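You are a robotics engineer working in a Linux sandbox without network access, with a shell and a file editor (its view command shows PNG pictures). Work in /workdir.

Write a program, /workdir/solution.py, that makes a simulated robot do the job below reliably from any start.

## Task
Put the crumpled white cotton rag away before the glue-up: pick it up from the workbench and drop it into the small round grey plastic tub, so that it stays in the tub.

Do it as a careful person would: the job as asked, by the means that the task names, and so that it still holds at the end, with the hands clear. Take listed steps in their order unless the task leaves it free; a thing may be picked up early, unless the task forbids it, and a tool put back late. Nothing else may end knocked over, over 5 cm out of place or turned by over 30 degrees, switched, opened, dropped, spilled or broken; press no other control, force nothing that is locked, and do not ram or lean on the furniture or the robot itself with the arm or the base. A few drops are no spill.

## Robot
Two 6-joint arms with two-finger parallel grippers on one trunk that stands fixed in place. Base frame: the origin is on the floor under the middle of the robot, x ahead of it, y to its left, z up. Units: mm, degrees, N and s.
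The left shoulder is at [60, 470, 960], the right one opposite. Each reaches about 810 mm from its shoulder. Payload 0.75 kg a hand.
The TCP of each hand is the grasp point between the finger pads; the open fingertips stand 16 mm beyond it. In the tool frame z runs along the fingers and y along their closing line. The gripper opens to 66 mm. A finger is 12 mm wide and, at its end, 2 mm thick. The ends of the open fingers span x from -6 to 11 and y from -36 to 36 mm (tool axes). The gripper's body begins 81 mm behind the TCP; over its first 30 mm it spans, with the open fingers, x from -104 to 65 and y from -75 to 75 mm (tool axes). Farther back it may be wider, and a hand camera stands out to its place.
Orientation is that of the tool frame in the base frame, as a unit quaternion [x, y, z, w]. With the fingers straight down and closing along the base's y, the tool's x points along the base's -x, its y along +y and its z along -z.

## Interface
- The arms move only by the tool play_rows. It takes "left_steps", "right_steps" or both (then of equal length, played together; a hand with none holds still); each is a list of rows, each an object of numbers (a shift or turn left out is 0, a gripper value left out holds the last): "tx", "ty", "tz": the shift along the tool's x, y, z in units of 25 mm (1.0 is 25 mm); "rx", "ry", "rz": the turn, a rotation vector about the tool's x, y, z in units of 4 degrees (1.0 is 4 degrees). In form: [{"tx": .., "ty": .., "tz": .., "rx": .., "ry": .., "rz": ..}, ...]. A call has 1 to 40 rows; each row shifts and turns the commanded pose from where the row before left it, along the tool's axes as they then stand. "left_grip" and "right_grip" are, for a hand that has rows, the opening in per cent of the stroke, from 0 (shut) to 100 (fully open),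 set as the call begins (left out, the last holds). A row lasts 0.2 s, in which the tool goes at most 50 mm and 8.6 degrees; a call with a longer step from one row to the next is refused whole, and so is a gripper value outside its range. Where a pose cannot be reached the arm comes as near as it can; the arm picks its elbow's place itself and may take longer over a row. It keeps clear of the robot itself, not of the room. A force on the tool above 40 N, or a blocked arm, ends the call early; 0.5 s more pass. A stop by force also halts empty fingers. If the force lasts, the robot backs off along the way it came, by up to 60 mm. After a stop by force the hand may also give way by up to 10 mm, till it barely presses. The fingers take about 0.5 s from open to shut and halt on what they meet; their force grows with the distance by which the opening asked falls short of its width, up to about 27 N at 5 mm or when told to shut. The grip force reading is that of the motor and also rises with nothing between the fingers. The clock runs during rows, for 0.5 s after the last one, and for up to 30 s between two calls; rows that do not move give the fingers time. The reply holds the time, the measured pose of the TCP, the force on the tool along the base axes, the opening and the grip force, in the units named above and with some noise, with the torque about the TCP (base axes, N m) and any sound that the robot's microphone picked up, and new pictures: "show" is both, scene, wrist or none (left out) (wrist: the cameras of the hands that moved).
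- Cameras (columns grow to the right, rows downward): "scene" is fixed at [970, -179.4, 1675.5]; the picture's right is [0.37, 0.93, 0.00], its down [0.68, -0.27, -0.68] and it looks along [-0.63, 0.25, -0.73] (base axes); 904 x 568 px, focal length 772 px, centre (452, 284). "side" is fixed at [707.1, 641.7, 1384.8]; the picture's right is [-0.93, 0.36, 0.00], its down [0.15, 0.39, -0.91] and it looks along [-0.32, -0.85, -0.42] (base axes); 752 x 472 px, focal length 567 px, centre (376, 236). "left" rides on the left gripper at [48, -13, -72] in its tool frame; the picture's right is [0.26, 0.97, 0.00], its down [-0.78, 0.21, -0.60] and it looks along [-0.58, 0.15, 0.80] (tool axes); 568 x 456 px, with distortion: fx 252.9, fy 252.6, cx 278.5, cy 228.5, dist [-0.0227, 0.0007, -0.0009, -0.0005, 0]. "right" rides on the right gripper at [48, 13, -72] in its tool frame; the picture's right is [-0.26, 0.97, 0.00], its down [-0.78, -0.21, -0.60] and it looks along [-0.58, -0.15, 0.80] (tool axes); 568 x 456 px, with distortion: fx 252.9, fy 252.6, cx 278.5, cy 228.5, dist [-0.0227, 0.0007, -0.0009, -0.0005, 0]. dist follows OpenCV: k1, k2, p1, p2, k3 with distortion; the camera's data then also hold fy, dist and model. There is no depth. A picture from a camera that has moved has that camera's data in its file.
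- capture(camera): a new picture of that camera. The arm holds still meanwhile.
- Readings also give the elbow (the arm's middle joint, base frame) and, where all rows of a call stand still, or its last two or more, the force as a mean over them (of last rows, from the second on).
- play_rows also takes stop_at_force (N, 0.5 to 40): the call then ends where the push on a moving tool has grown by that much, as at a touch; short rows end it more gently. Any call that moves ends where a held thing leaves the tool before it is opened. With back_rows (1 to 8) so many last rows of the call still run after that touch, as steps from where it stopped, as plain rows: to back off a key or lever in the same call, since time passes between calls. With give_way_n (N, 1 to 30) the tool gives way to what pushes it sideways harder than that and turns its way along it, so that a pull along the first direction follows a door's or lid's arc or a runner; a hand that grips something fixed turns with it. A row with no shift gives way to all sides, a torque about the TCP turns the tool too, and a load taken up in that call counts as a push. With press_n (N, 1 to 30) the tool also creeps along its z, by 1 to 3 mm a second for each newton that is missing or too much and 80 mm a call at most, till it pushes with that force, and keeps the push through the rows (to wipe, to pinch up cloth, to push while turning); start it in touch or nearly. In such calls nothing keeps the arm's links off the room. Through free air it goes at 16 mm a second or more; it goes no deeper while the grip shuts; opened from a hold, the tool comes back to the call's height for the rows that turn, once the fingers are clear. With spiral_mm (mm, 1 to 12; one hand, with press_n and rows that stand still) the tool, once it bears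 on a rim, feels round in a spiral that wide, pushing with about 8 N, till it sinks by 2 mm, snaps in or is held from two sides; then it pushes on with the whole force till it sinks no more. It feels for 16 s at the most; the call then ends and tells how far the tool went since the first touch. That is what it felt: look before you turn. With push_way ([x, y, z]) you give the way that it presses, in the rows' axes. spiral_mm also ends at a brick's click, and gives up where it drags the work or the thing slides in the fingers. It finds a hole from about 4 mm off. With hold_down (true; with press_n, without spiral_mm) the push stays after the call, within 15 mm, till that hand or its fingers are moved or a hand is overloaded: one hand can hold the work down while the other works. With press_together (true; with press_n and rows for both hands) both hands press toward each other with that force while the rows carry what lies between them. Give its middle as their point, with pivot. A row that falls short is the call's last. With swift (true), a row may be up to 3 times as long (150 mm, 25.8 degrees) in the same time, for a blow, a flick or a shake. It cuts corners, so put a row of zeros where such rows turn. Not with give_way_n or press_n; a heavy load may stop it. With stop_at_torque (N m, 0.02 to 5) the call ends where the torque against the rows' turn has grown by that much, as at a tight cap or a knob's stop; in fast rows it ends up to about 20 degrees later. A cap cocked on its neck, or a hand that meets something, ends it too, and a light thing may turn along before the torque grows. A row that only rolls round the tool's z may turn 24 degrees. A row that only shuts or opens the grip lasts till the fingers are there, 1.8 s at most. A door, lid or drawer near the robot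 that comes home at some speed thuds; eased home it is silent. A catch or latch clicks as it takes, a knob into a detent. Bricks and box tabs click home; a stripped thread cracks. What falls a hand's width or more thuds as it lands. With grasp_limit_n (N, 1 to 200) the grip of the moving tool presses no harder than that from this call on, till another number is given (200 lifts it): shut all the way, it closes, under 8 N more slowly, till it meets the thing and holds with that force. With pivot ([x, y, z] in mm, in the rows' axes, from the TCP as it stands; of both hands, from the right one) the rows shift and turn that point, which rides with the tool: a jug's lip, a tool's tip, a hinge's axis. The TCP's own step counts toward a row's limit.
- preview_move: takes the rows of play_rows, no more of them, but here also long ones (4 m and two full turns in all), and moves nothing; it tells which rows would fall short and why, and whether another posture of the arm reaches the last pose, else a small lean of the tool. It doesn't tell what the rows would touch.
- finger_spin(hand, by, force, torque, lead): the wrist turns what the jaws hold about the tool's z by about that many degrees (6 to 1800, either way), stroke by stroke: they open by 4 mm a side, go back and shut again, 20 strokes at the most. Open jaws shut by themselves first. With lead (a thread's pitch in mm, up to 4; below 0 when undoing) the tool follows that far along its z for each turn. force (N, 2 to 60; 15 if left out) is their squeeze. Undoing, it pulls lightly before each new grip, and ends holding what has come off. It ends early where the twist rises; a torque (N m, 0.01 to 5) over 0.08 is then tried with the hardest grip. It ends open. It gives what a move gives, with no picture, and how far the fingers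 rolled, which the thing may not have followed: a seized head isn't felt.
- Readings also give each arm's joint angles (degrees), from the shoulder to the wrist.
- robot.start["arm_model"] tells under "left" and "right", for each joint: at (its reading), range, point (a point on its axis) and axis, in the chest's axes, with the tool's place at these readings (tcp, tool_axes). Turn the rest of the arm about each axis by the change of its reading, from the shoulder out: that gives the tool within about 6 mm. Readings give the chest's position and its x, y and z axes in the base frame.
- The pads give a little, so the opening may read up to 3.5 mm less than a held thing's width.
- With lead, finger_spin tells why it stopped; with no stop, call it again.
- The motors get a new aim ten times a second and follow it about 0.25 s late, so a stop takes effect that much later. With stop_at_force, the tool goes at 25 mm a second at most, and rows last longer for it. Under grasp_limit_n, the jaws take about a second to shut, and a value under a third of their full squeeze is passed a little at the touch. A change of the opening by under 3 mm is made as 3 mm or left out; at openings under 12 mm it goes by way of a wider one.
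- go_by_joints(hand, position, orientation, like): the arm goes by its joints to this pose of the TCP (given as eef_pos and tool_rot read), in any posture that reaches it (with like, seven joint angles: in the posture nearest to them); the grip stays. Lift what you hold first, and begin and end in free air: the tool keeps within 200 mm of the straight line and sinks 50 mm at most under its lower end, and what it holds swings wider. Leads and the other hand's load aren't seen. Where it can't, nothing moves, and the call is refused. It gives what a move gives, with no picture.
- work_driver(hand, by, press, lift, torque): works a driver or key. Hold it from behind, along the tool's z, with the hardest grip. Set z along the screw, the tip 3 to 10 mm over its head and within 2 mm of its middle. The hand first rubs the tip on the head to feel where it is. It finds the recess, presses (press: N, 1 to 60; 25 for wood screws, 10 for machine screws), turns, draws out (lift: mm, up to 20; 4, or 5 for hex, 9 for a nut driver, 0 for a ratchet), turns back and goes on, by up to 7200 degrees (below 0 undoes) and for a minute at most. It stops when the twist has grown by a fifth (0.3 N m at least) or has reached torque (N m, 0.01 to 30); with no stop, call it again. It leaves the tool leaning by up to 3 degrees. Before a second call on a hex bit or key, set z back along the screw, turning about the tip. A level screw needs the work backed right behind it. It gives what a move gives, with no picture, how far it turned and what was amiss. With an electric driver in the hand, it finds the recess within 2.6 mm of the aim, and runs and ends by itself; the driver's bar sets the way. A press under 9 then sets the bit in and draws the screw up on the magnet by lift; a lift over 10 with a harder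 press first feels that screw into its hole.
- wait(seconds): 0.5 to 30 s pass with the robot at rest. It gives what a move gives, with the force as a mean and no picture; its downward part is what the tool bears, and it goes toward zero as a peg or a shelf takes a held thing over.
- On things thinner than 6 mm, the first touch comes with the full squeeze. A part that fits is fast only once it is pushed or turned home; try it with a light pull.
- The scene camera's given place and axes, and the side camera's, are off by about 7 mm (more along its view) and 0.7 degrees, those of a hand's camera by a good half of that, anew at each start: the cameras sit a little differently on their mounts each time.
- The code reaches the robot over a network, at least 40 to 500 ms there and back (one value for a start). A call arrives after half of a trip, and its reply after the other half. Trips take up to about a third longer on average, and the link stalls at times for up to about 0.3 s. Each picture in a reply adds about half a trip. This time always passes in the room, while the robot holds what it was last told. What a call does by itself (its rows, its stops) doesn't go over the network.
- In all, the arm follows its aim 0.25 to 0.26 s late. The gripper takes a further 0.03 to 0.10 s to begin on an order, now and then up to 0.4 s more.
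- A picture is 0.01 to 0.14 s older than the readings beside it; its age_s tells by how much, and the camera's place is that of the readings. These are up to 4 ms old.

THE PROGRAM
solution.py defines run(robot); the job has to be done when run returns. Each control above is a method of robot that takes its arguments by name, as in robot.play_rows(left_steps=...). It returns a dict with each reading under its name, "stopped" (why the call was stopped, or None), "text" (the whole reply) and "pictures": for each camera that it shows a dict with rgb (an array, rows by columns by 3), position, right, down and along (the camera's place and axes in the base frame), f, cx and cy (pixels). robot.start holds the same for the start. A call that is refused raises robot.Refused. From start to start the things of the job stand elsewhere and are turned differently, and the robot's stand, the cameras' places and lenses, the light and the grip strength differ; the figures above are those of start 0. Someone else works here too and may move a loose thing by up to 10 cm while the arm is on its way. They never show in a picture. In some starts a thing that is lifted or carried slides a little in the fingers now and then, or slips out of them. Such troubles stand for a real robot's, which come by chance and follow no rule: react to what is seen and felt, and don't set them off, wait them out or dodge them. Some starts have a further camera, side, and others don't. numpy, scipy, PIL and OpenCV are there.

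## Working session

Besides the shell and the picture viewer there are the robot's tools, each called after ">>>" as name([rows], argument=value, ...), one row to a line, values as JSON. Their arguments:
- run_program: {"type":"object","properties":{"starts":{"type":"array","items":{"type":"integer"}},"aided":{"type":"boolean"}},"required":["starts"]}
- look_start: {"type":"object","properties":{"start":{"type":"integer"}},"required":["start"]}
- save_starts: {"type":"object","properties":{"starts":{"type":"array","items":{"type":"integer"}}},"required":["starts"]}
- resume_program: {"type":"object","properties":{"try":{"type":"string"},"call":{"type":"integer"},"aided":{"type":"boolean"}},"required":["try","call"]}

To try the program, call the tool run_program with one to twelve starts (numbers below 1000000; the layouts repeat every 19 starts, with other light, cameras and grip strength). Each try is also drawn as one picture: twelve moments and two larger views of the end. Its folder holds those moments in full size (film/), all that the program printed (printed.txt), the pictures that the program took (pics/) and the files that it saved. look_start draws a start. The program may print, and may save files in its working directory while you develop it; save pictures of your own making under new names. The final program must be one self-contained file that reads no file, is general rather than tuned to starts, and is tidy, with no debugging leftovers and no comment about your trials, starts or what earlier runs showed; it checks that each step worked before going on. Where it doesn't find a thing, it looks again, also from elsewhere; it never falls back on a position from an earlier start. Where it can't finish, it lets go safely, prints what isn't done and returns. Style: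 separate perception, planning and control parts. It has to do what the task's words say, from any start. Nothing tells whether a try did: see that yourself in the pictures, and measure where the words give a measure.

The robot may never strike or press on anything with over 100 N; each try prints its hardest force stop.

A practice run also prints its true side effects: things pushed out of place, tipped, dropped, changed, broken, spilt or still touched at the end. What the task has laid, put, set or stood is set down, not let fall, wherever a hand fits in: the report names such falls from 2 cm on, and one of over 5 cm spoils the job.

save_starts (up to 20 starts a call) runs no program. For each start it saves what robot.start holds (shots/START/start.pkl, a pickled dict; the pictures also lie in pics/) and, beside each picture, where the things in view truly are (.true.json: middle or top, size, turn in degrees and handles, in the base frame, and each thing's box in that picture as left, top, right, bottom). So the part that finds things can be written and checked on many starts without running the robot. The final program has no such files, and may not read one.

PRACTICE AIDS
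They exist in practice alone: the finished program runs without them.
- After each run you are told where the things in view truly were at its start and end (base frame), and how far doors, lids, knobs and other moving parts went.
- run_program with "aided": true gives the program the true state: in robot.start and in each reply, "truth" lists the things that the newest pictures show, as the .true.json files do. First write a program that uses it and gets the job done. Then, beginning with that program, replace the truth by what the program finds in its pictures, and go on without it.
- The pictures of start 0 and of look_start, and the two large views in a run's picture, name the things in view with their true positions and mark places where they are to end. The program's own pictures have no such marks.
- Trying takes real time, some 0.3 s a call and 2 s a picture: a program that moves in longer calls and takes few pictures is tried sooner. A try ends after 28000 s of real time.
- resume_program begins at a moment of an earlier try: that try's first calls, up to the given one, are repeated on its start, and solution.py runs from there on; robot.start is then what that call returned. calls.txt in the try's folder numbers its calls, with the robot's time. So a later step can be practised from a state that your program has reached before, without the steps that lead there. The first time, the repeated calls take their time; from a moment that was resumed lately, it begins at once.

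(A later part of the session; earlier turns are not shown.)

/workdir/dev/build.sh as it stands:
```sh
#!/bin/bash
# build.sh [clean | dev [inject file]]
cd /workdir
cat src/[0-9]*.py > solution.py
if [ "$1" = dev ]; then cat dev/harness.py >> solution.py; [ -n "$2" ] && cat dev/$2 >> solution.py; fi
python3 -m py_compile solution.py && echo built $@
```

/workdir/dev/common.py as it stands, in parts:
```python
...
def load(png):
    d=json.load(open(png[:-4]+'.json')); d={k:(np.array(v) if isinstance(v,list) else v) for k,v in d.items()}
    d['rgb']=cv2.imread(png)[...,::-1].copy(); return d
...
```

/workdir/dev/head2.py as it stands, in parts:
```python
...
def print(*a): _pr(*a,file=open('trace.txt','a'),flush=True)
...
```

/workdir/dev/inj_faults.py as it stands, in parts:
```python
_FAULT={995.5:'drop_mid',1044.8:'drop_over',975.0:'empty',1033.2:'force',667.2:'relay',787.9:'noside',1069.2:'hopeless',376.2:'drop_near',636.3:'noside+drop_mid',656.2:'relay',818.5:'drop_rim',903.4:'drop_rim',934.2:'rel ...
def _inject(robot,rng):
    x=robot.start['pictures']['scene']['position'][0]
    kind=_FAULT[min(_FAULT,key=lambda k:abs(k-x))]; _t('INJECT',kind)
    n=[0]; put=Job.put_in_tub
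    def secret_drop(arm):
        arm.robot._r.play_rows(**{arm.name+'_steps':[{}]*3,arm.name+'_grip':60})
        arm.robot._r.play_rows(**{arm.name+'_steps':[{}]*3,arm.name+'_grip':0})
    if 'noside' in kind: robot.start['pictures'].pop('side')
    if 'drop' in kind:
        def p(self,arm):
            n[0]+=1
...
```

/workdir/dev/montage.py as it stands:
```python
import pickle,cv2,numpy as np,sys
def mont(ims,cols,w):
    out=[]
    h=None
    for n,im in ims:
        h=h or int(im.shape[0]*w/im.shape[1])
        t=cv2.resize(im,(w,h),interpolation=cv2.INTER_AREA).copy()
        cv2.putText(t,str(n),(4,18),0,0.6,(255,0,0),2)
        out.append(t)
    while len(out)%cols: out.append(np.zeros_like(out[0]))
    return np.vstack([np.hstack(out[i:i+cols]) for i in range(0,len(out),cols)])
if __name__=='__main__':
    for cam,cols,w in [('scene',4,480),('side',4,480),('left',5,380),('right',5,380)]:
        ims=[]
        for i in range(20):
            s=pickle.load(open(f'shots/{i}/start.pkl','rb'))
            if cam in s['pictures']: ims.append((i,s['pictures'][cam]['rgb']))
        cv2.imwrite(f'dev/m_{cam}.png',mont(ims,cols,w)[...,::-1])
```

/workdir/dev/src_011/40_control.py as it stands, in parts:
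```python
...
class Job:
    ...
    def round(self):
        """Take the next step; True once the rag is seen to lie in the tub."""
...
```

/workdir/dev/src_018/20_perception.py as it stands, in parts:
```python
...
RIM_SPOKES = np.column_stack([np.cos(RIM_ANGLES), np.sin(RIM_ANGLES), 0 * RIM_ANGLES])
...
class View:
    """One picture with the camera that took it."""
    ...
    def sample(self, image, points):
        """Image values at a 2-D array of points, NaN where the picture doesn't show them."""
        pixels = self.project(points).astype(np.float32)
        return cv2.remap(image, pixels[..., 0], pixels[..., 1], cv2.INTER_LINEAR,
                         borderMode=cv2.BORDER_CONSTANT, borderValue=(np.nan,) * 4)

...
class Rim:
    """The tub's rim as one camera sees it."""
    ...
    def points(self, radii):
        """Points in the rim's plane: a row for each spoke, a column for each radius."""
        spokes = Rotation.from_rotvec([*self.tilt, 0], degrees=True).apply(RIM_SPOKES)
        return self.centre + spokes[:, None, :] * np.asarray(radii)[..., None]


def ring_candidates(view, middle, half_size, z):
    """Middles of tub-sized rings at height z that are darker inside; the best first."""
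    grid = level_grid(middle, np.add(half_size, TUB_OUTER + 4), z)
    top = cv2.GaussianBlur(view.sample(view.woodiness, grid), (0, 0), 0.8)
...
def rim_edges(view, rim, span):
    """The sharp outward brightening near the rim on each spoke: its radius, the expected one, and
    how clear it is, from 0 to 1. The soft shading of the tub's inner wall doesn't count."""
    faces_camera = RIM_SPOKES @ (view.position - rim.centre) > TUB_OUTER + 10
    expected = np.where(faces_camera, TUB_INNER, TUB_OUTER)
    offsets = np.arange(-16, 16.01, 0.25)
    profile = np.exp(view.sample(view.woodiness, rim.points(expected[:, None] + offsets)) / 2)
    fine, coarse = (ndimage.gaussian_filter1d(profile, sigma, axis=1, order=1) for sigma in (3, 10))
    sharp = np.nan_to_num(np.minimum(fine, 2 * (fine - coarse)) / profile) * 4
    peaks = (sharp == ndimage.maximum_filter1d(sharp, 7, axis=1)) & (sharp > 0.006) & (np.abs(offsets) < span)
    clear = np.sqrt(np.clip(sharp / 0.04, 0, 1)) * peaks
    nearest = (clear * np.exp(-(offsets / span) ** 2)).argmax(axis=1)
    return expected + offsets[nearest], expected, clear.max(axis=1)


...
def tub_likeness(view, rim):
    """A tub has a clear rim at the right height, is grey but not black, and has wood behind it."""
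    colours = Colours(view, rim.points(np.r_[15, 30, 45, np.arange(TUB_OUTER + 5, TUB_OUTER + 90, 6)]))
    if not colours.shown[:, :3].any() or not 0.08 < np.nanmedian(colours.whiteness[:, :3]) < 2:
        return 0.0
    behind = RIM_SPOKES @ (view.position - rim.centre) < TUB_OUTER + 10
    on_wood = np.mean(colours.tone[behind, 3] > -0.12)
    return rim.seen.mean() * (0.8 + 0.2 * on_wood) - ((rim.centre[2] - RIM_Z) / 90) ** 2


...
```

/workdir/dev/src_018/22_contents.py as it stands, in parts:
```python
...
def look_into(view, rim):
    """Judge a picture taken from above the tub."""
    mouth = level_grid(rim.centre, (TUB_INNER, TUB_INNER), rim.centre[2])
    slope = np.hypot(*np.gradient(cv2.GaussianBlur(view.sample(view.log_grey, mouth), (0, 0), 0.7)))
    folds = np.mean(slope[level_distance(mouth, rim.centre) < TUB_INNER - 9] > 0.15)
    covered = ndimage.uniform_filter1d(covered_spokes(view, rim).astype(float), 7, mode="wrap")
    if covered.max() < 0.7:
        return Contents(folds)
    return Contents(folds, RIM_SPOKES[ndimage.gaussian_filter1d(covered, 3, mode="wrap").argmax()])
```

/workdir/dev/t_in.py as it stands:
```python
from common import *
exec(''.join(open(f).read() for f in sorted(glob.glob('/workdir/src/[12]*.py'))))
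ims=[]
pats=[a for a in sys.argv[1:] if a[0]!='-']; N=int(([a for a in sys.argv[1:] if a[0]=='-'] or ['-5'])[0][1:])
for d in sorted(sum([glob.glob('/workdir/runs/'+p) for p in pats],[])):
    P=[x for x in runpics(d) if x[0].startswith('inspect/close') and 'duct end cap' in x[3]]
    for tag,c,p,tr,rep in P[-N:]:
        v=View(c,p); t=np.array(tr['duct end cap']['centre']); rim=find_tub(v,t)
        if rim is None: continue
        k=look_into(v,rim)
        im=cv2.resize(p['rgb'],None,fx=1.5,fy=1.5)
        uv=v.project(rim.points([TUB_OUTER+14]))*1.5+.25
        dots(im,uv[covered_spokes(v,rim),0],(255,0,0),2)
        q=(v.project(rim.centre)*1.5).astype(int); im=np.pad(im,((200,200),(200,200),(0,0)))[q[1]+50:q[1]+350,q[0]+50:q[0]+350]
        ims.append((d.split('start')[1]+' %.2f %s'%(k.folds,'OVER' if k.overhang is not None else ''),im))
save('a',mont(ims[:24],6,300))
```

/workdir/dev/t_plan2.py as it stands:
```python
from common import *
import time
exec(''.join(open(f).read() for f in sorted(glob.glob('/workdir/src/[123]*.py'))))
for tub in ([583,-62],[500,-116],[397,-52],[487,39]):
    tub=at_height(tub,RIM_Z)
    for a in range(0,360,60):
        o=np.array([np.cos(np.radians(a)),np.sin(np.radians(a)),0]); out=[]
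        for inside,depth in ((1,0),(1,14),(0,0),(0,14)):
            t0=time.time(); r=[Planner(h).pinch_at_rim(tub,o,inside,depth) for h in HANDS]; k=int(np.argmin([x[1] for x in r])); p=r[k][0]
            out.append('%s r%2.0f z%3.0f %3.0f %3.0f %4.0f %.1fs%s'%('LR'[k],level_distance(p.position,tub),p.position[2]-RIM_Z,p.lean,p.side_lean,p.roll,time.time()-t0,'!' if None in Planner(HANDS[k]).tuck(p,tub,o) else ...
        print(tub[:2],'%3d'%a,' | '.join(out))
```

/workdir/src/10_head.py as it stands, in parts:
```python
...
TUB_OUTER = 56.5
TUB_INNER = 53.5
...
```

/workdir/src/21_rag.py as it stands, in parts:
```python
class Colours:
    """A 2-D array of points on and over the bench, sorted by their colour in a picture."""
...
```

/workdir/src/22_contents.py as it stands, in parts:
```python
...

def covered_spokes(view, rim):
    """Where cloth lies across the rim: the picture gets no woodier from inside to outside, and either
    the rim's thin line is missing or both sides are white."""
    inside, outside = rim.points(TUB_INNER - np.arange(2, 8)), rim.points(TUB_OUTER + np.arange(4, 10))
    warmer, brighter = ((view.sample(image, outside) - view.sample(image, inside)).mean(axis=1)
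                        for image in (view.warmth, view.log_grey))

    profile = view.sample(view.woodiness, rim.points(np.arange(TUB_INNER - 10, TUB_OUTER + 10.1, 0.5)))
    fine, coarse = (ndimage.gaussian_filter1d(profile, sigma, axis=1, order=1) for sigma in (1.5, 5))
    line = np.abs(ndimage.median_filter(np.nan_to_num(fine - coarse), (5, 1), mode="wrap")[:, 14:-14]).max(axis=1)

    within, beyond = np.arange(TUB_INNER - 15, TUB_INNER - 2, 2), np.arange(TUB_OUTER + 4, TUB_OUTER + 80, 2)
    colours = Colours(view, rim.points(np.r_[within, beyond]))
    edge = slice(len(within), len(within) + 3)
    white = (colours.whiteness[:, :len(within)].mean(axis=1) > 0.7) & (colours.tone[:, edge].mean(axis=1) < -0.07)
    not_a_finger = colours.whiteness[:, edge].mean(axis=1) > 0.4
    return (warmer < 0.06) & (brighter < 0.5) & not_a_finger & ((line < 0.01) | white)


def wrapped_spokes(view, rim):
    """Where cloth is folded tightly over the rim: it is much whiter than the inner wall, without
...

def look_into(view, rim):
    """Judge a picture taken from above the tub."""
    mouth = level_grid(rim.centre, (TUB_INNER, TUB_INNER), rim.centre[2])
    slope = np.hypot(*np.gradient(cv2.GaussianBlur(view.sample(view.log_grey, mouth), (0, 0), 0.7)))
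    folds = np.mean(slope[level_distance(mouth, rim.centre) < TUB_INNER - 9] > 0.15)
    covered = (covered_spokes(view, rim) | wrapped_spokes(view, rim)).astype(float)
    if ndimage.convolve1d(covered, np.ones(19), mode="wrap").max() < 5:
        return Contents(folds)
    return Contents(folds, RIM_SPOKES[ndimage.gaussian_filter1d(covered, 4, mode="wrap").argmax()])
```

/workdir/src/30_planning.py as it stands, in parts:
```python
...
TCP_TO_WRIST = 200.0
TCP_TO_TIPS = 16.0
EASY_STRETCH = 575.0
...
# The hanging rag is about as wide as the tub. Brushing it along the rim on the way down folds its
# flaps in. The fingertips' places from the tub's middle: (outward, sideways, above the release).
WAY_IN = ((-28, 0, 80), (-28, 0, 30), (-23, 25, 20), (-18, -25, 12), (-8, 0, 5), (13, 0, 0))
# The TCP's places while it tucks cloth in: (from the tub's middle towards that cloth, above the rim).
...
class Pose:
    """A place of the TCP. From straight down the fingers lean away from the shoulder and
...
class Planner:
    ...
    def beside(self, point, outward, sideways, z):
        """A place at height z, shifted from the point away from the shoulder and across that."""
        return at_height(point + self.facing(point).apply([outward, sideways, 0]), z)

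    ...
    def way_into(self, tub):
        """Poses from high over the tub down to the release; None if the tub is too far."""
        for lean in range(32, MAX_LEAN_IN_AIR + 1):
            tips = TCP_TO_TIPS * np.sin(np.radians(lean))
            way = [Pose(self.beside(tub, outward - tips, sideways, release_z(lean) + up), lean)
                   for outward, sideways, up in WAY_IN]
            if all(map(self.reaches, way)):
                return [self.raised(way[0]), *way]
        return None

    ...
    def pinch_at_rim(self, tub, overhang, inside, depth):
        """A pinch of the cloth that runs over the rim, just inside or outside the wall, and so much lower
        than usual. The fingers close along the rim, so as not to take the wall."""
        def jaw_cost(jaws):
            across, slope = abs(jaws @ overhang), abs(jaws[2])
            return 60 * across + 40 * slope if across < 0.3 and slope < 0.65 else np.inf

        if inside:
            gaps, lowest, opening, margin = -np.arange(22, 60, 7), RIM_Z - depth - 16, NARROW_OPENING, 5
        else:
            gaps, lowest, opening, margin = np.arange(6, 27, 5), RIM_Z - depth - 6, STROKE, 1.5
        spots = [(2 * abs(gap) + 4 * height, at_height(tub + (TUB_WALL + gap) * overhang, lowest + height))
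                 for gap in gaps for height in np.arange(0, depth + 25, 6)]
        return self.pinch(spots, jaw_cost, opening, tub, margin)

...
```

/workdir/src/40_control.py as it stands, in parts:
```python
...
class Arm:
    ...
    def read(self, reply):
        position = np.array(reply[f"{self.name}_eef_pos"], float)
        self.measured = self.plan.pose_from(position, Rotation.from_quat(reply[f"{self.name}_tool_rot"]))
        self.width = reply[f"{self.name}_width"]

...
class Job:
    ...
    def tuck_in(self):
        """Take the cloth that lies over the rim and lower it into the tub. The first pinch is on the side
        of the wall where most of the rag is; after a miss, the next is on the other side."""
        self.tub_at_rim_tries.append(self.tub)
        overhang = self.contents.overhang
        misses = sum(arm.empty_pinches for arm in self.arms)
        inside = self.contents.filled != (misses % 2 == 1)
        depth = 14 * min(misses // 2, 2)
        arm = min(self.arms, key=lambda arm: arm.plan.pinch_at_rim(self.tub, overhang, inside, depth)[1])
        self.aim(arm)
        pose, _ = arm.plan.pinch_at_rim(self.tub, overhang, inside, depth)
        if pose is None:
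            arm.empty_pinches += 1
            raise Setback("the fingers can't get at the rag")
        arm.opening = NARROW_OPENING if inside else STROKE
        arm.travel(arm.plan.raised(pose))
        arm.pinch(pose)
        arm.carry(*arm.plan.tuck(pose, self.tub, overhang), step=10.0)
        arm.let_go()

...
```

View /workdir/dev/a.png

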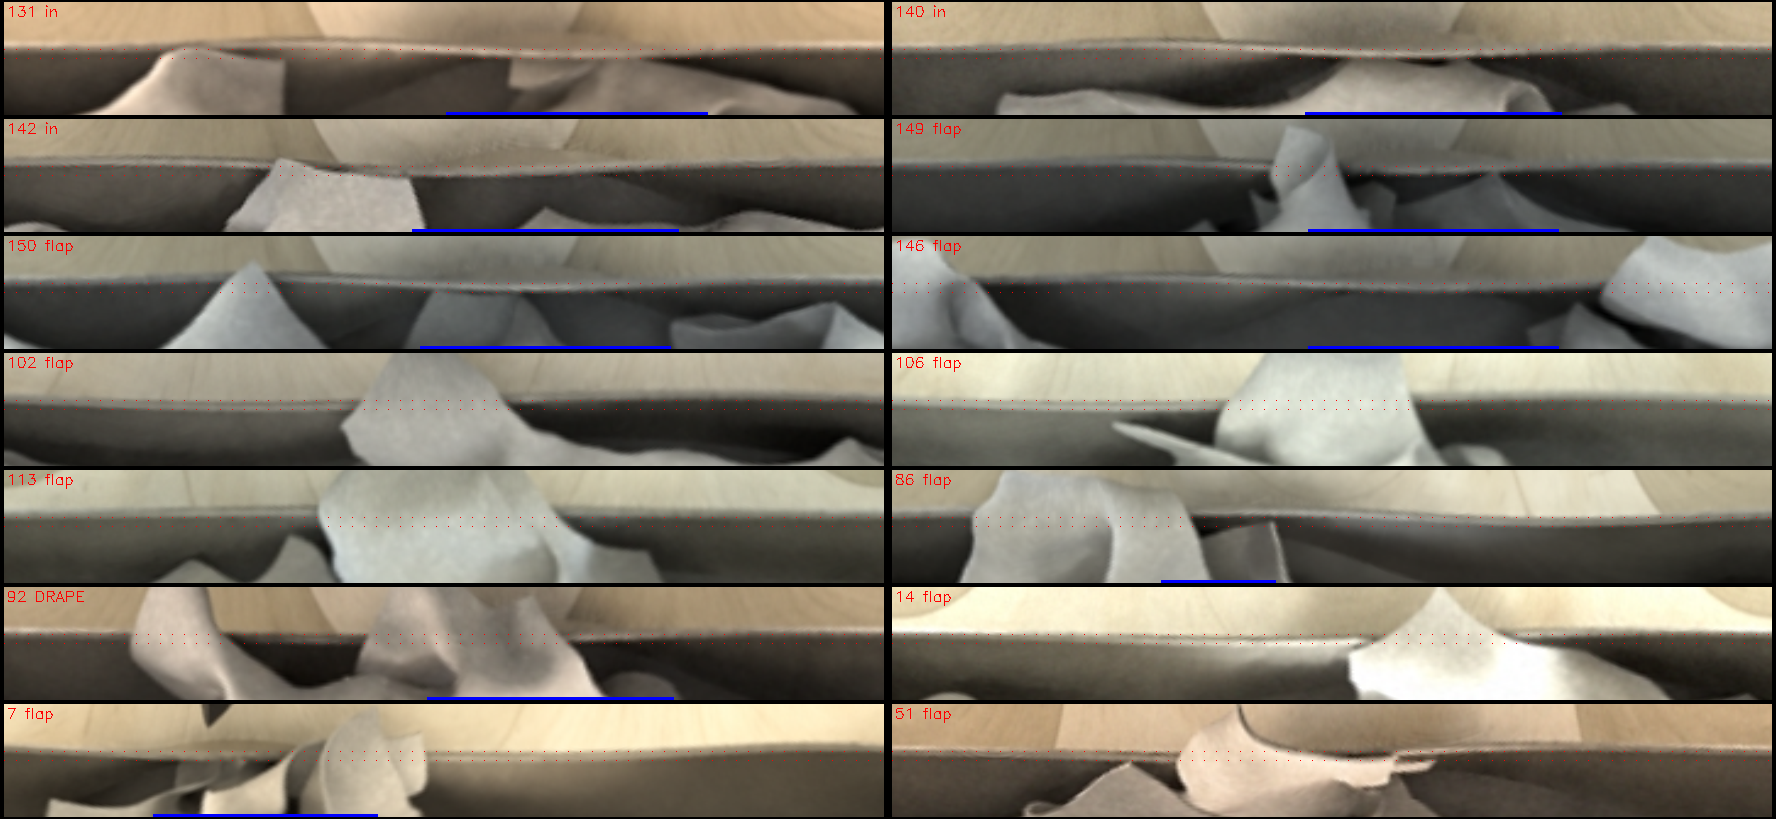

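```bash
cd /workdir/dev; cat > t_set7.py <<'E'
from common import *
exec(''.join(open(f).read() for f in sorted(glob.glob('/workdir/src/[12]*.py'))))
S=pickle.load(open('set2.pkl','rb')); F=[]
for s in S:
    view,rim=View(s['cam'],s['pic']),Rim(*s['rim'][:2])
    r=np.arange(TUB_INNER-15,TUB_OUTER+80); C=Colours(view,rim.points(r))
    m=lambda a,lo,hi: a[:,(r>=lo)&(r<=hi)].mean(axis=1)
    W,L=view.sample(view.warmth,rim.points(r)),view.sample(view.log_grey,rim.points(r))
    profile = view.sample(view.woodiness, rim.points(np.arange(TUB_INNER - 10, TUB_OUTER + 10.1, 0.5)))
    fine, coarse = (ndimage.gaussian_filter1d(profile, sigma, axis=1, order=1) for sigma in (1.5, 5))
    I,O=TUB_INNER,TUB_OUTER
    F.append(dict(dW=m(W,O+4,O+9)-m(W,I-7,I-2),dL=m(L,O+4,O+9)-m(L,I-7,I-2),line=np.abs(ndimage.median_filter(np.nan_to_num(fine - coarse), (5, 1), mode="wrap")[:, 14:-14]).max(axis=1),
      win=m(C.whiteness,I-15,I-3),wout=m(C.whiteness,O+4,O+8),tout=m(C.tone,O+4,O+8),t2=m(C.tone,O+1,O+3),t3=m(C.tone,O+2,O+4),w2=m(C.whiteness,O+1,O+3),w3=m(C.whiteness,O+2,O+4),
      least=C.whiteness[:,(r>=I-13)&(r<=O+1)].min(axis=1),least3=C.whiteness[:,(r>=I-13)&(r<=O+3)].min(axis=1),leastr=C.whiteness[:,(r>=I-5)&(r<=O+3)].min(axis=1),wall=np.median(C.whiteness[:,abs(r-(I-5))<3]),near=RIM_SPOKES@(view.position-rim.centre)))
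pickle.dump((F,[s['lab'] for s in S]),open('feat2.pkl','wb'))
E
python3 t_set7.py; cat > t_set8.py <<'E'
import pickle,numpy as np
from scipy import ndimage
from types import SimpleNamespace as N
F,lab=pickle.load(open('feat2.pkl','rb')); F=[N(**f) for f in F]
g=lambda f:(f.dW<0.06)&(f.dL<0.5)&(f.wout>0.4)
nl=lambda f:g(f)&(f.line<0.01)
wh=lambda f:g(f)&(f.win>0.7)&(f.tout<-0.07)
wr=lambda f:(f.least>max(0.6,1.5*f.wall))&(f.t2<-0.07)
R={'now':lambda f:nl(f)|wh(f)|wr(f),
'far white':lambda f:nl(f)|wh(f)&(f.near<56)|wr(f),
'far white, even wrap':lambda f:nl(f)|wh(f)&(f.near<56)|wr(f)&(f.leastr>0.7*f.win),
'far white, even wrap .8':lambda f:nl(f)|wh(f)&(f.near<56)|wr(f)&(f.leastr>0.8*f.win),
'far white, wrap3':lambda f:nl(f)|wh(f)&(f.near<56)|(f.least3>max(0.6,1.5*f.wall))&(f.t3<-0.07),
'far white, wrap3 even':lambda f:nl(f)|wh(f)&(f.near<56)|(f.leastr>max(0.6,1.5*f.wall))&(f.t3<-0.07)&(f.leastr>0.7*f.win),
'even only':lambda f:nl(f)|wh(f)&(f.near<56)|(f.win>max(0.6,1.5*f.wall))&(f.t2<-0.07)&(f.leastr>0.75*f.win),
'even only .8':lambda f:nl(f)|wh(f)&(f.near<56)|(f.win>max(0.6,1.5*f.wall))&(f.t2<-0.07)&(f.leastr>0.8*f.win),
'even only t3':lambda f:nl(f)|wh(f)&(f.near<56)|(f.win>max(0.6,1.5*f.wall))&(f.t3<-0.07)&(f.leastr>0.75*f.win),
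}
for k,r in R.items():
    out={}; print(k)
    for i,f in enumerate(F): out.setdefault(lab[i],[]).append((int(round(ndimage.convolve1d(r(f).astype(float),np.ones(19),mode='wrap').max())),i))
    for k,o in out.items():
        o=sorted(o,reverse=k in('in','EMPTY'))[:{'in':6,'flap':7,'DRAPE':3}.get(k,1)]; print('   ',k,' '.join('%d(#%d)'%x for x in o),end='')
    print()
E
python3 t_set8.py
```

```text
now
    DRAPE 2(#3) 8(#105) 9(#6)    in 10(#140) 9(#142) 6(#131) 5(#68) 4(#95) 3(#143)    flap 0(#38) 6(#147) 6(#149) 6(#150) 7(#11) 7(#14) 8(#7)    EMPTY 1(#101)
far white
    DRAPE 2(#3) 5(#96) 8(#105)    in 9(#142) 6(#131) 5(#68) 4(#95) 3(#143) 3(#115)    flap 0(#38) 6(#147) 6(#149) 6(#150) 7(#7) 7(#11) 7(#14)    EMPTY 1(#101)
far white, even wrap
    DRAPE 2(#3) 5(#96) 8(#105)    in 5(#131) 3(#115) 3(#95) 3(#17) 2(#143) 2(#123)    flap 0(#38) 6(#7) 6(#11) 6(#51) 6(#147) 6(#149) 6(#150)    EMPTY 1(#101)
far white, even wrap .8
    DRAPE 2(#3) 5(#96) 8(#105)    in 4(#131) 3(#17) 2(#115) 2(#40) 2(#31) 2(#23)    flap 0(#38) 5(#11) 6(#7) 6(#14) 6(#51) 6(#147) 6(#149)    EMPTY 1(#101)
far white, wrap3
    DRAPE 2(#3) 5(#96) 8(#105)    in 9(#142) 5(#68) 4(#131) 4(#95) 3(#143) 3(#17)    flap 0(#38) 5(#147) 6(#7) 6(#14) 6(#149) 6(#150) 7(#11)    EMPTY 1(#101)
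far white, wrap3 even
    DRAPE 5(#3) 8(#96) 8(#105)    in 11(#75) 5(#131) 3(#95) 3(#17) 2(#143) 2(#133)    flap 0(#38) 5(#147) 6(#14) 6(#51) 6(#149) 6(#150) 7(#7)    EMPTY 14(#56)
even only
    DRAPE 2(#3) 8(#96) 8(#105)    in 7(#131) 3(#95) 3(#40) 3(#17) 2(#115) 2(#31)    flap 0(#38) 6(#11) 6(#14) 6(#51) 6(#147) 6(#149) 6(#150)    EMPTY 1(#101)
even only .8
    DRAPE 2(#3) 8(#96) 8(#105)    in 7(#131) 3(#40) 3(#17) 2(#115) 2(#31) 2(#23)    flap 0(#38) 5(#11) 6(#14) 6(#51) 6(#147) 6(#149) 6(#150)    EMPTY 1(#101)
even only t3
    DRAPE 2(#3) 8(#96) 8(#105)    in 7(#131) 3(#95) 3(#17) 2(#40) 2(#31) 2(#23)    flap 0(#38) 5(#14) 5(#147) 6(#11) 6(#51) 6(#149) 6(#150)    EMPTY 1(#101)
```

```bash
cd /workdir; python3 - <<'E'
def rep(a,b):
    global s
    assert s.count(a)==1,a
    s=s.replace(a,b)
p='src/20_perception.py'; s=open(p).read()
rep('''        return self.centre + spokes[:, None, :] * np.asarray(radii)[..., None]
''','''        return self.centre + spokes[:, None, :] * np.asarray(radii)[..., None]

    def faces(self, view):
        """On which spokes the camera sees the outer wall."""
        return RIM_SPOKES @ (view.position - self.centre) > TUB_OUTER + 10
''')
rep('''    faces_camera = RIM_SPOKES @ (view.position - rim.centre) > TUB_OUTER + 10
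    expected = np.where(faces_camera, TUB_INNER, TUB_OUTER)''','''    expected = np.where(rim.faces(view), TUB_INNER, TUB_OUTER)''')
rep('''    behind = RIM_SPOKES @ (view.position - rim.centre) < TUB_OUTER + 10
    on_wood = np.mean(colours.tone[behind, 3] > -0.12)''','''    on_wood = np.mean(colours.tone[~rim.faces(view), 3] > -0.12)''')
open(p,'w').write(s)

p='src/22_contents.py'; s=open(p).read()
i=s.index("def covered_spokes("); j=s.index("def look_into(")
s=s[:i]+'''def rim_line(view, rim):
    """How clearly the thin line of the rim shows on each spoke."""
    profile = view.sample(view.woodiness, rim.points(np.arange(TUB_INNER - 10, TUB_OUTER + 10.1, 0.5)))
    fine, coarse = (ndimage.gaussian_filter1d(profile, sigma, axis=1, order=1) for sigma in (1.5, 5))
    return np.abs(ndimage.median_filter(np.nan_to_num(fine - coarse), (5, 1), mode="wrap")[:, 14:-14]).max(axis=1)


def covered_spokes(view, rim):
    """On which spokes cloth lies across the rim."""
    radii = np.arange(TUB_INNER - 15, TUB_OUTER + 80)
    within, wall, across, edge, beyond = ((first <= radii) & (radii <= last) for first, last in (
        (0, TUB_INNER - 3), (TUB_INNER - 7, TUB_INNER - 2), (TUB_INNER - 5, TUB_OUTER + 3),
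        (TUB_OUTER + 1, TUB_OUTER + 3), (TUB_OUTER + 4, TUB_OUTER + 9)))
    colours = Colours(view, rim.points(radii))
    warmth, log_grey = (view.sample(image, rim.points(radii)) for image in (view.warmth, view.log_grey))
    whiteness = colours.whiteness[:, within].mean(axis=1)

    # Draped cloth: no wood begins beyond the rim, and the rim's line is missing or both sides are white.
    warmer, brighter = (values[:, beyond].mean(axis=1) - values[:, wall].mean(axis=1) for values in (warmth, log_grey))
    no_wood = (warmer < 0.06) & (brighter < 0.5) & (colours.whiteness[:, beyond].mean(axis=1) > 0.4)
    both_white = (whiteness > 0.7) & (colours.tone[:, beyond].mean(axis=1) < -0.07) & ~rim.faces(view)
    draped = no_wood & ((rim_line(view, rim) < 0.01) | both_white)

    # Tightly wrapped cloth: much whiter than the inner wall, and evenly so up to just outside the rim.
    least = max(0.6, 1.5 * np.median(colours.whiteness[:, wall]))
    white = colours.whiteness[:, within | across].min(axis=1) > least
    even = colours.whiteness[:, across].min(axis=1) > 0.8 * whiteness
    return draped | (white & even & (colours.tone[:, edge].mean(axis=1) < -0.07))


'''+s[j:]
rep("(covered_spokes(view, rim) | wrapped_spokes(view, rim)).astype(float)","covered_spokes(view, rim).astype(float)")
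open(p,'w').write(s)

p='src/30_planning.py'; s=open(p).read()
rep("NARROW_OPENING, 5\n","NARROW_OPENING, 2\n")
rep("TCP_TO_TIPS = 16.0","TCP_TO_RAG = 22.0")
rep('''            tips = TCP_TO_TIPS * np.sin(np.radians(lean))
            way = [Pose(self.beside(tub, outward - tips,''','''            ahead = TCP_TO_RAG * np.sin(np.radians(lean))
            way = [Pose(self.beside(tub, outward - ahead,''')
rep("flaps in. The fingertips' places from","flaps in. Its places from")
rep("((-28, 0, 80), (-28, 0, 30), (-23, 25, 20), (-18, -25, 12), (-8, 0, 5), (13, 0, 0))","((-23, 0, 80), (-23, 0, 30), (-19, 25, 20), (-15, -25, 12), (-6, 0, 5), (14, 0, 0))")
open(p,'w').write(s)

p='src/40_control.py'; s=open(p).read()
rep('''        """Take the cloth that lies over the rim and lower it into the tub. The first pinch is on the side
        of the wall where most of the rag is; after a miss, the next is on the other side."""''','''        """Take the cloth that lies over the rim and lower it into the tub. The first pinch is on the side
        of the wall where most of the rag is; after misses they go deeper, or to the other side."""''')
rep('''        inside = self.contents.filled != (misses % 2 == 1)
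        depth = 14 * min(misses // 2, 2)''','''        inside = misses < 3 if self.contents.filled else misses % 2 == 1
        depth = min(10 * misses, 30)''')
open(p,'w').write(s)
E
cd dev; cat > t_set6.py <<'E'
from common import *
exec(''.join(open(f).read() for f in sorted(glob.glob('/workdir/src/[12]*.py'))))
S=pickle.load(open('set2.pkl','rb')); out={}
for i,s in enumerate(S):
    c=covered_spokes(View(s['cam'],s['pic']),Rim(*s['rim'][:2])); out.setdefault(s['lab'],[]).append((int(round(ndimage.convolve1d(c.astype(float),np.ones(19),mode='wrap').max())),i))
for k,o in out.items(): print(k,len(o),' '.join('%d(#%d)'%x for x in sorted(o,reverse=k in('in','EMPTY'))[:8]))
E
python3 t_set6.py; python3 t_plan2.py | head -6
```

```text
DRAPE 27 2(#3) 8(#105) 9(#6) 10(#2) 10(#73) 12(#46) 12(#96) 13(#55)
in 80 4(#131) 3(#17) 2(#120) 2(#115) 2(#40) 2(#31) 2(#23) 1(#124)
flap 30 0(#38) 3(#150) 5(#11) 6(#7) 6(#14) 6(#51) 6(#147) 6(#149)
EMPTY 15 1(#101) 0(#98) 0(#82) 0(#81) 0(#78) 0(#74) 0(#70) 0(#64)
[583. -62.]   0 R r26 z-16  40 -23 -150 0.0s T12 | R r26 z-24  40 -23 -135 0.1s T12 | R r61 z 12  49   0 -150 0.1s T18 | R r76 z  4  52   0 -150 0.1s T21
[583. -62.]  60 R r26 z-16  42  11  165 0.0s T12 | R r26 z-24  42  11  150 0.1s T12 | R r61 z 18  53  14  -15 0.1s T24 | R r61 z 16  53  14    0 0.1s T30
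[583. -62.] 120 L r26 z  2  50 -13 -165 0.2s T18 | R r19 z -6  37   0  -90 0.3s T15 | L r76 z -6  39 -10   15 0.1s T30 | L r76 z-20  39 -10   15 0.1s T30
[583. -62.] 180 R r12 z-16  31   0 -150 0.2s T12 | R r12 z-24  31   0 -150 0.3s T12 | R r71 z -6  22   0   45 0.1s T21 | R r71 z-20  19   0   45 0.1s T21
[583. -62.] 240 R r26 z-10  28   0  150 0.1s T12 | R r12 z-24  30  -8  165 0.4s T12 | R r71 z -6  19   0  -30 0.1s T18 | R r71 z-20  16   0  -30 0.1s T18
[583. -62.] 300 R r26 z-10  37   0  105 0.1s T12 | R r26 z -6  37   0  105 0.2s T12 | R r71 z -6  34   0  -90 0.0s T12 | R r71 z-20  34   0  -90 0.0s T12
```

```bash
cd /workdir; python3 - <<'E'
p='dev/inj_faults.py'; s=open(p).read()
s=s.replace("kind=_FAULT[min(_FAULT,key=lambda k:abs(k-x))];","kind=([v for k,v in _FAULT.items() if abs(k-x)<0.15]+['none'])[0];")
open(p,'w').write(s)
E
dev/build.sh dev inj_faults.py
```

```text
built dev inj_faults.py
```

>>> run_program(starts=[82,196,215,234,253,272,47,51,52,53,56,58], aided=true)

```text
start 82: the program ran to its end; ended at 88 s after 48 calls; force stops 0; side effects: none; picture: runs/022_start82/film.png
truly, at the start (base frame, mm): cotton rag middle [684.0, 67.0, 910.0], its own corners [[767.0, 48.0, 901.0], [660.0, 6.0, 901.0], [625.0, 13.0, 903.0], [651.0, 103.0, 901.0]], 44% lying open; duct end cap middle [583.0, -62.0, 933.0], turned -98.0 degrees
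truly, at the end (base frame, mm): cotton rag middle [599.0, -64.0, 940.0], its own corners [[633.0, -109.0, 933.0], [623.0, -89.0, 905.0], [579.0, -74.0, 906.0], [578.0, -19.0, 925.0]], 24% lying open; duct end cap middle [583.0, -64.0, 933.0], turned -99.0 degrees
Setback: the fingers came up empty.
The rag lies in the tub.

start 196: the program ran to its end; ended at 79 s after 30 calls; force stops 0; side effects: none; picture: runs/022_start196/film.png
truly, at the start (base frame, mm): cotton rag middle [684.0, 67.0, 910.0], its own corners [[767.0, 48.0, 901.0], [660.0, 6.0, 901.0], [625.0, 13.0, 903.0], [651.0, 103.0, 901.0]], 44% lying open; duct end cap middle [583.0, -62.0, 933.0], turned -98.0 degrees
truly, at the end (base frame, mm): cotton rag middle [583.0, -61.0, 926.0], its own corners [[614.0, -70.0, 905.0], [592.0, -75.0, 905.0], [584.0, -92.0, 905.0], [547.0, -26.0, 910.0]], 23% lying open; duct end cap middle [583.0, -62.0, 933.0], turned -98.0 degrees
The rag lies in the tub.

start 215: the program ran to its end; ended at 59 s after 31 calls; force stops 0; side effects: none; picture: runs/022_start215/film.png
truly, at the start (base frame, mm): cotton rag middle [684.0, 67.0, 910.0], its own corners [[767.0, 48.0, 901.0], [660.0, 6.0, 901.0], [625.0, 13.0, 903.0], [651.0, 103.0, 901.0]], 44% lying open; duct end cap middle [583.0, -62.0, 933.0], turned -98.0 degrees
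truly, at the end (base frame, mm): cotton rag middle [591.0, -64.0, 931.0], its own corners [[625.0, -70.0, 905.0], [553.0, -33.0, 905.0], [548.0, -77.0, 907.0], [558.0, -41.0, 946.0]], 23% lying open; duct end cap middle [583.0, -62.0, 933.0], turned -98.0 degrees
The rag lies in the tub.

start 234: the program ran to its end; ended at 58 s after 30 calls; force stops 0; side effects: none; picture: runs/022_start234/film.png
truly, at the start (base frame, mm): cotton rag middle [684.0, 67.0, 910.0], its own corners [[767.0, 48.0, 901.0], [660.0, 6.0, 901.0], [625.0, 13.0, 903.0], [651.0, 103.0, 901.0]], 44% lying open; duct end cap middle [583.0, -62.0, 933.0], turned -98.0 degrees
truly, at the end (base frame, mm): cotton rag middle [582.0, -66.0, 922.0], its own corners [[580.0, -31.0, 905.0], [556.0, -91.0, 908.0], [536.0, -42.0, 938.0], [539.0, -44.0, 922.0]], 26% lying open; duct end cap middle [583.0, -62.0, 933.0], turned -98.0 degrees
The rag lies in the tub.

start 253: the program ran to its end; ended at 64 s after 30 calls; force stops 0; side effects: none; picture: runs/022_start253/film.png
truly, at the start (base frame, mm): cotton rag middle [684.0, 67.0, 910.0], its own corners [[767.0, 48.0, 901.0], [660.0, 6.0, 901.0], [625.0, 13.0, 903.0], [651.0, 103.0, 901.0]], 44% lying open; duct end cap middle [583.0, -62.0, 933.0], turned -98.0 degrees
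truly, at the end (base frame, mm): cotton rag middle [593.0, -63.0, 931.0], its own corners [[613.0, -99.0, 905.0], [581.0, -64.0, 905.0], [555.0, -99.0, 906.0], [574.0, -19.0, 933.0]], 21% lying open; duct end cap middle [583.0, -62.0, 933.0], turned -98.0 degrees
The rag lies in the tub.

start 272: the program ran to its end; ended at 58 s after 30 calls; force stops 0; side effects: none; picture: runs/022_start272/film.png
truly, at the start (base frame, mm): cotton rag middle [684.0, 67.0, 910.0], its own corners [[767.0, 48.0, 901.0], [660.0, 5.0, 901.0], [625.0, 12.0, 903.0], [651.0, 103.0, 901.0]], 44% lying open; duct end cap middle [583.0, -62.0, 933.0], turned -98.0 degrees
truly, at the end (base frame, mm): cotton rag middle [584.0, -64.0, 919.0], its own corners [[587.0, -38.0, 927.0], [577.0, -55.0, 906.0], [542.0, -55.0, 916.0], [539.0, -47.0, 908.0]], 29% lying open; duct end cap middle [583.0, -62.0, 933.0], turned -98.0 degrees
The rag lies in the tub.

start 47: the program ran to its end; ended at 275 s after 135 calls; force stops 0; side effects: none; picture: runs/022_start47/film.png
truly, at the start (base frame, mm): cotton rag middle [734.0, 167.0, 910.0], its own corners [[817.0, 148.0, 901.0], [710.0, 105.0, 901.0], [675.0, 112.0, 903.0], [701.0, 203.0, 901.0]], 44% lying open; duct end cap middle [508.0, -5.0, 933.0], turned 105.0 degrees
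truly, at the end (base frame, mm): cotton rag middle [528.0, -7.0, 930.0], its own corners [[565.0, -5.0, 926.0], [532.0, -15.0, 905.0], [507.0, -14.0, 908.0], [509.0, 20.0, 928.0]], 21% lying open; duct end cap middle [514.0, 0.0, 933.0], turned 105.0 degrees
Setback: the rag slipped out.
Setback: the fingers came up empty.
Setback: the tub was not where the hand looked.
Setback: the tub was not where the hand looked.
Setback: the tub was not where the hand looked.
Setback: the tub was not where the hand looked.
Setback: the tub was not where the hand looked.
Setback: the tub was not where the hand looked.
Setback: the tub was not where the hand looked.
The rag lies in the tub.

start 51: the program ran to its end; ended at 133 s after 57 calls; force stops 0; side effects: none; picture: runs/022_start51/film.png
truly, at the start (base frame, mm): cotton rag middle [734.0, 167.0, 910.0], its own corners [[817.0, 148.0, 901.0], [710.0, 106.0, 901.0], [675.0, 113.0, 903.0], [701.0, 203.0, 901.0]], 44% lying open; duct end cap middle [501.0, -116.0, 933.0], turned -178.0 degrees
truly, at the end (base frame, mm): cotton rag middle [503.0, -118.0, 924.0], its own corners [[500.0, -88.0, 905.0], [456.0, -124.0, 905.0], [451.0, -107.0, 923.0], [510.0, -97.0, 972.0]], 22% lying open; duct end cap middle [501.0, -116.0, 933.0], turned -178.0 degrees
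The rag lies in the tub.

start 52: the program ran to its end; ended at 126 s after 66 calls; force stops 0; side effects: none; picture: runs/022_start52/film.png
truly, at the start (base frame, mm): cotton rag middle [684.0, 167.0, 910.0], its own corners [[767.0, 148.0, 901.0], [660.0, 106.0, 901.0], [625.0, 113.0, 903.0], [651.0, 203.0, 901.0]], 44% lying open; duct end cap middle [397.0, -52.0, 933.0], turned -160.0 degrees; glue brush middle [600.0, -570.0, 993.0], turned 179.0 degrees; beech tenon middle [588.0, -456.0, 906.0], turned -46.0 degrees; beech tenon middle [588.0, -496.0, 906.0], turned 12.0 degrees; beech tenon middle [588.0, -423.0, 906.0], turned 93.0 degrees; beech tenon middle [588.0, -529.0, 906.0], turned -27.0 degrees; brush tin middle [600.0, -590.0, 945.0], turned -180.0 degrees; tape measure middle [600.0, -250.0, 933.0], turned -140.0 degrees
truly, at the end (base frame, mm): cotton rag middle [405.0, -59.0, 926.0], its own corners [[442.0, -71.0, 938.0], [405.0, -104.0, 940.0], [401.0, -90.0, 914.0], [365.0, -37.0, 913.0]], 22% lying open; duct end cap middle [397.0, -52.0, 933.0], turned -160.0 degrees; glue brush middle [600.0, -570.0, 993.0], turned 179.0 degrees; beech tenon middle [588.0, -456.0, 906.0], turned -46.0 degrees; beech tenon middle [588.0, -496.0, 906.0], turned 12.0 degrees; beech tenon middle [588.0, -423.0, 906.0], turned 93.0 degrees; beech tenon middle [588.0, -529.0, 906.0], turned -27.0 degrees; brush tin middle [600.0, -590.0, 945.0], turned -180.0 degrees; tape measure middle [600.0, -250.0, 933.0], turned -140.0 degrees; glue dish middle [605.0, -695.0, 916.0], turned 180.0 degrees
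Setback: the rag slipped out.
The rag lies in the tub.

start 53: the program ran to its end; ended at 256 s after 115 calls; force stops 0; side effects: none; picture: runs/022_start53/film.png
truly, at the start (base frame, mm): cotton rag middle [684.0, 167.0, 910.0], its own corners [[767.0, 148.0, 901.0], [660.0, 106.0, 901.0], [625.0, 113.0, 903.0], [651.0, 203.0, 901.0]], 44% lying open; duct end cap middle [446.0, -104.0, 933.0], turned 50.0 degrees; tape measure middle [600.0, -250.0, 933.0], turned -140.0 degrees
truly, at the end (base frame, mm): cotton rag middle [421.0, -108.0, 925.0], its own corners [[472.0, -95.0, 934.0], [421.0, -161.0, 910.0], [395.0, -78.0, 936.0], [466.0, -76.0, 908.0]], 24% lying open; duct end cap middle [433.0, -113.0, 933.0], turned 45.0 degrees; tape measure middle [600.0, -250.0, 933.0], turned -140.0 degrees
Setback: the rag slipped out.
Setback: the fingers came up empty.
Setback: the fingers came up empty.
The rag lies in the tub.

start 56: the program ran to its end; ended at 257 s after 121 calls; force stops 0; side effects: none; picture: runs/022_start56/film.png
truly, at the start (base frame, mm): cotton rag middle [684.0, 117.0, 910.0], its own corners [[767.0, 98.0, 901.0], [660.0, 55.0, 901.0], [625.0, 62.0, 903.0], [651.0, 153.0, 901.0]], 44% lying open; duct end cap middle [487.0, 39.0, 933.0], turned 38.0 degrees; tape measure middle [600.0, -300.0, 933.0], turned -140.0 degrees
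truly, at the end (base frame, mm): cotton rag middle [446.0, 70.0, 945.0], its own corners [[490.0, 62.0, 905.0], [467.0, 53.0, 905.0], [450.0, 102.0, 909.0], [455.0, 109.0, 949.0]], 23% lying open; duct end cap middle [483.0, 46.0, 933.0], turned 35.0 degrees; tape measure middle [600.0, -300.0, 933.0], turned -140.0 degrees
Setback: the rag slipped out.
Setback: the fingers came up empty.
Setback: the fingers came up empty.
Setback: the fingers came up empty.
Setback: the fingers came up empty.
Not quite done: part of the rag still lies over the tub's rim.

start 58: the program ran to its end; ended at 141 s after 72 calls; force stops 0; side effects: none; picture: runs/022_start58/film.png
truly, at the start (base frame, mm): cotton rag middle [734.0, 167.0, 910.0], its own corners [[817.0, 148.0, 901.0], [710.0, 105.0, 901.0], [675.0, 112.0, 903.0], [701.0, 203.0, 901.0]], 44% lying open; duct end cap middle [513.0, -15.0, 933.0], turned -80.0 degrees
truly, at the end (base frame, mm): cotton rag middle [473.0, -79.0, 929.0], its own corners [[511.0, -45.0, 906.0], [485.0, -78.0, 905.0], [489.0, -92.0, 909.0], [445.0, -55.0, 937.0]], 24% lying open; duct end cap middle [476.0, -77.0, 933.0], turned -78.0 degrees
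Setback: the rag slipped out.
The rag lies in the tub.
```

```bash
cd /workdir/dev; python3 sumry.py '022_start82' '022_start47' '022_start5[2368]' | cut -c1-150; python3 stats.py '022*'; python3 t_in.py '022_start82' '022_start47' '022_start5[368]' -6
```

```text
022_start47 F 35 ['INJECT drop_rim']
         !! SETBACK the rag slipped out
      tub [508  -6] d 50 z 952 top 974.0 far corner (76, 916) folds 0.11 OVER 74
         pinch l r 95 z -6 [13, 0, 60] w 0.0
         !! SETBACK the fingers came up empty
         !! SETBACK the tub was not where the hand looked
         !! SETBACK the tub was not where the hand looked
         !! SETBACK the tub was not where the hand looked
         !! SETBACK the tub was not where the hand looked
         !! SETBACK the tub was not where the hand looked
         !! SETBACK the tub was not where the hand looked
         !! SETBACK the tub was not where the hand looked
      tub [508  -6] d 50 z 952 top 974.0 far corner (76, 916) folds 0.10 OVER 74
         pinch r r 31 z -26 [36, 10, 150] w 1.8
      tub [508  -3] d 30 z 948 top 986.0 far corner (51, 960) folds 0.17 OVER 59
         pinch r r 33 z -26 [39, 10, 165] w 2.4
      tub [514   0] d 16 z 930 top 988.0 far corner (51, 926) folds 0.23 
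022_start52 F 28 ['INJECT drop_rim']
         !! SETBACK the rag slipped out
      tub [397 -52] d 83 z 915 top 955.0 far corner (133, 901) folds 0.02 
      tub [397 -52] d 11 z 926 top 966.0 far corner (53, 940) folds 0.31 
022_start53 F 29 ['INJECT drop_rim']
         !! SETBACK the rag slipped out
      tub [ 446 -104] d 52 z 940 top 976.0 far corner (112, 902) folds 0.08 OVER 85
         pinch l r 104 z -6 [19, 0, 45] w 0.0
         !! SETBACK the fingers came up empty
      tub [ 446 -104] d 52 z 940 top 976.0 far corner (112, 902) folds 0.07 OVER 85
         pinch r r 21 z -26 [7, 0, -45] w 0.0
         !! SETBACK the fingers came up empty
      tub [436 -98] d 44 z 936 top 969.0 far corner (101, 901) folds 0.08 OVER 70
         pinch l r 64 z -26 [31, 0, 60] w 2.1
      tub [ 435 -107] d 19 z 943 top 984.0 far corner (64, 964) folds 0.22 OVER -65
         pinch r r 24 z -26 [1, 0, 105] w 3.8
      tub [ 433 -113] d 13 z 925 top 962.0 far corner (52, 936) folds 0.29 
022_start56 F 30 ['INJECT drop_rim']
         !! SETBACK the rag slipped out
      tub [487  39] d 42 z 947 top 980.0 far corner (73, 951) folds 0.08 OVER 35
         pinch l r 76 z -6 [22, 0, 105] w 0.0
         !! SETBACK the fingers came up empty
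      tub [487  39] d 42 z 947 top 980.0 far corner (73, 951) folds 0.08 OVER 45
         pinch r r 22 z -26 [43, 0, -165] w 0.0
         !! SETBACK the fingers came up empty
      tub [487  40] d 42 z 947 top 976.0 far corner (80, 964) folds 0.08 OVER 40
         pinch l r 82 z -26 [19, 0, 105] w 0.2
         !! SETBACK the fingers came up empty
      tub [487  40] d 65 z 941 top 980.0 far corner (130, 901) folds 0.07 OVER 49
         pinch l r 15 z -28 [16, 9, -90] w 0.0
         !! SETBACK the fingers came up empty
      tub [483  46] d 57 z 943 top 979.0 far corner (107, 901) folds 0.06 OVER 40
         pinch l r 86 z -36 [13, -3, 105] w 2.0
      tub [483  46] d 44 z 945 top 979.0 far corner (69, 949) folds 0.13 OVER 144
022_start58 F 32 ['INJECT drop_rim']
         !! SETBACK the rag slipped out
      tub [483 -76] d 57 z 946 top 980.0 far corner (82, 915) folds 0.06 OVER 85
         pinch l r 66 z -6 [28, 0, 45] w 1.6
      tub [483 -76] d 28 z 936 top 976.0 far corner (99, 939) folds 0.14 OVER 10
         pinch r r 63 z -6 [34, 0, -150] w 2.4
      tub [476 -77] d 4 z 929 top 962.0 far corner (47, 906) folds 0.30 
022_start82 F 32 ['INJECT none']
      tub [583 -62] d 16 z 942 top 984.0 far corner (67, 932) folds 0.26 OVER -49
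         pinch r r 30 z -1 [34, 0, 90] w 0.0
         !! SETBACK the fingers came up empty
      tub [583 -64] d 16 z 940 top 983.0 far corner (67, 933) folds 0.24 
17 022:51 pinch 1 [-325, 206] hang [237, -28, -3] rel [-233, -1] 1132 end [3, 0] 972.0 51
32 022:52 pinch 17 [-8, 5] hang [17, 11, -15] rel [4, -7] 978 end [10, 3] 966.0 53
59 022:253 pinch 53 [-13, 0] hang [20, 4, -30] rel [-11, -1] 985 end [8, 6] 973.0 48
61 022:215 pinch 50 [-16, 1] hang [18, 7, -39] rel [-3, -5] 989 end [7, 4] 964.0 43
62 022:234 pinch 53 [-10, 6] hang [14, 1, -69] rel [-2, -4] 988 end [2, -4] 964.0 51
62 022:272 pinch 53 [-18, 10] hang [15, -2, -74] rel [-3, -2] 987 end [2, -1] 953.0 46
62 022:82 pinch 53 [-10, 0] hang [19, 3, -25] rel [-1, 4] 987 end [13, 10] 984.0 67
63 022:196 pinch 56 [-9, -3] hang [12, 5, -23] rel [2, -1] 989 end [-1, 1] 958.0 51
```

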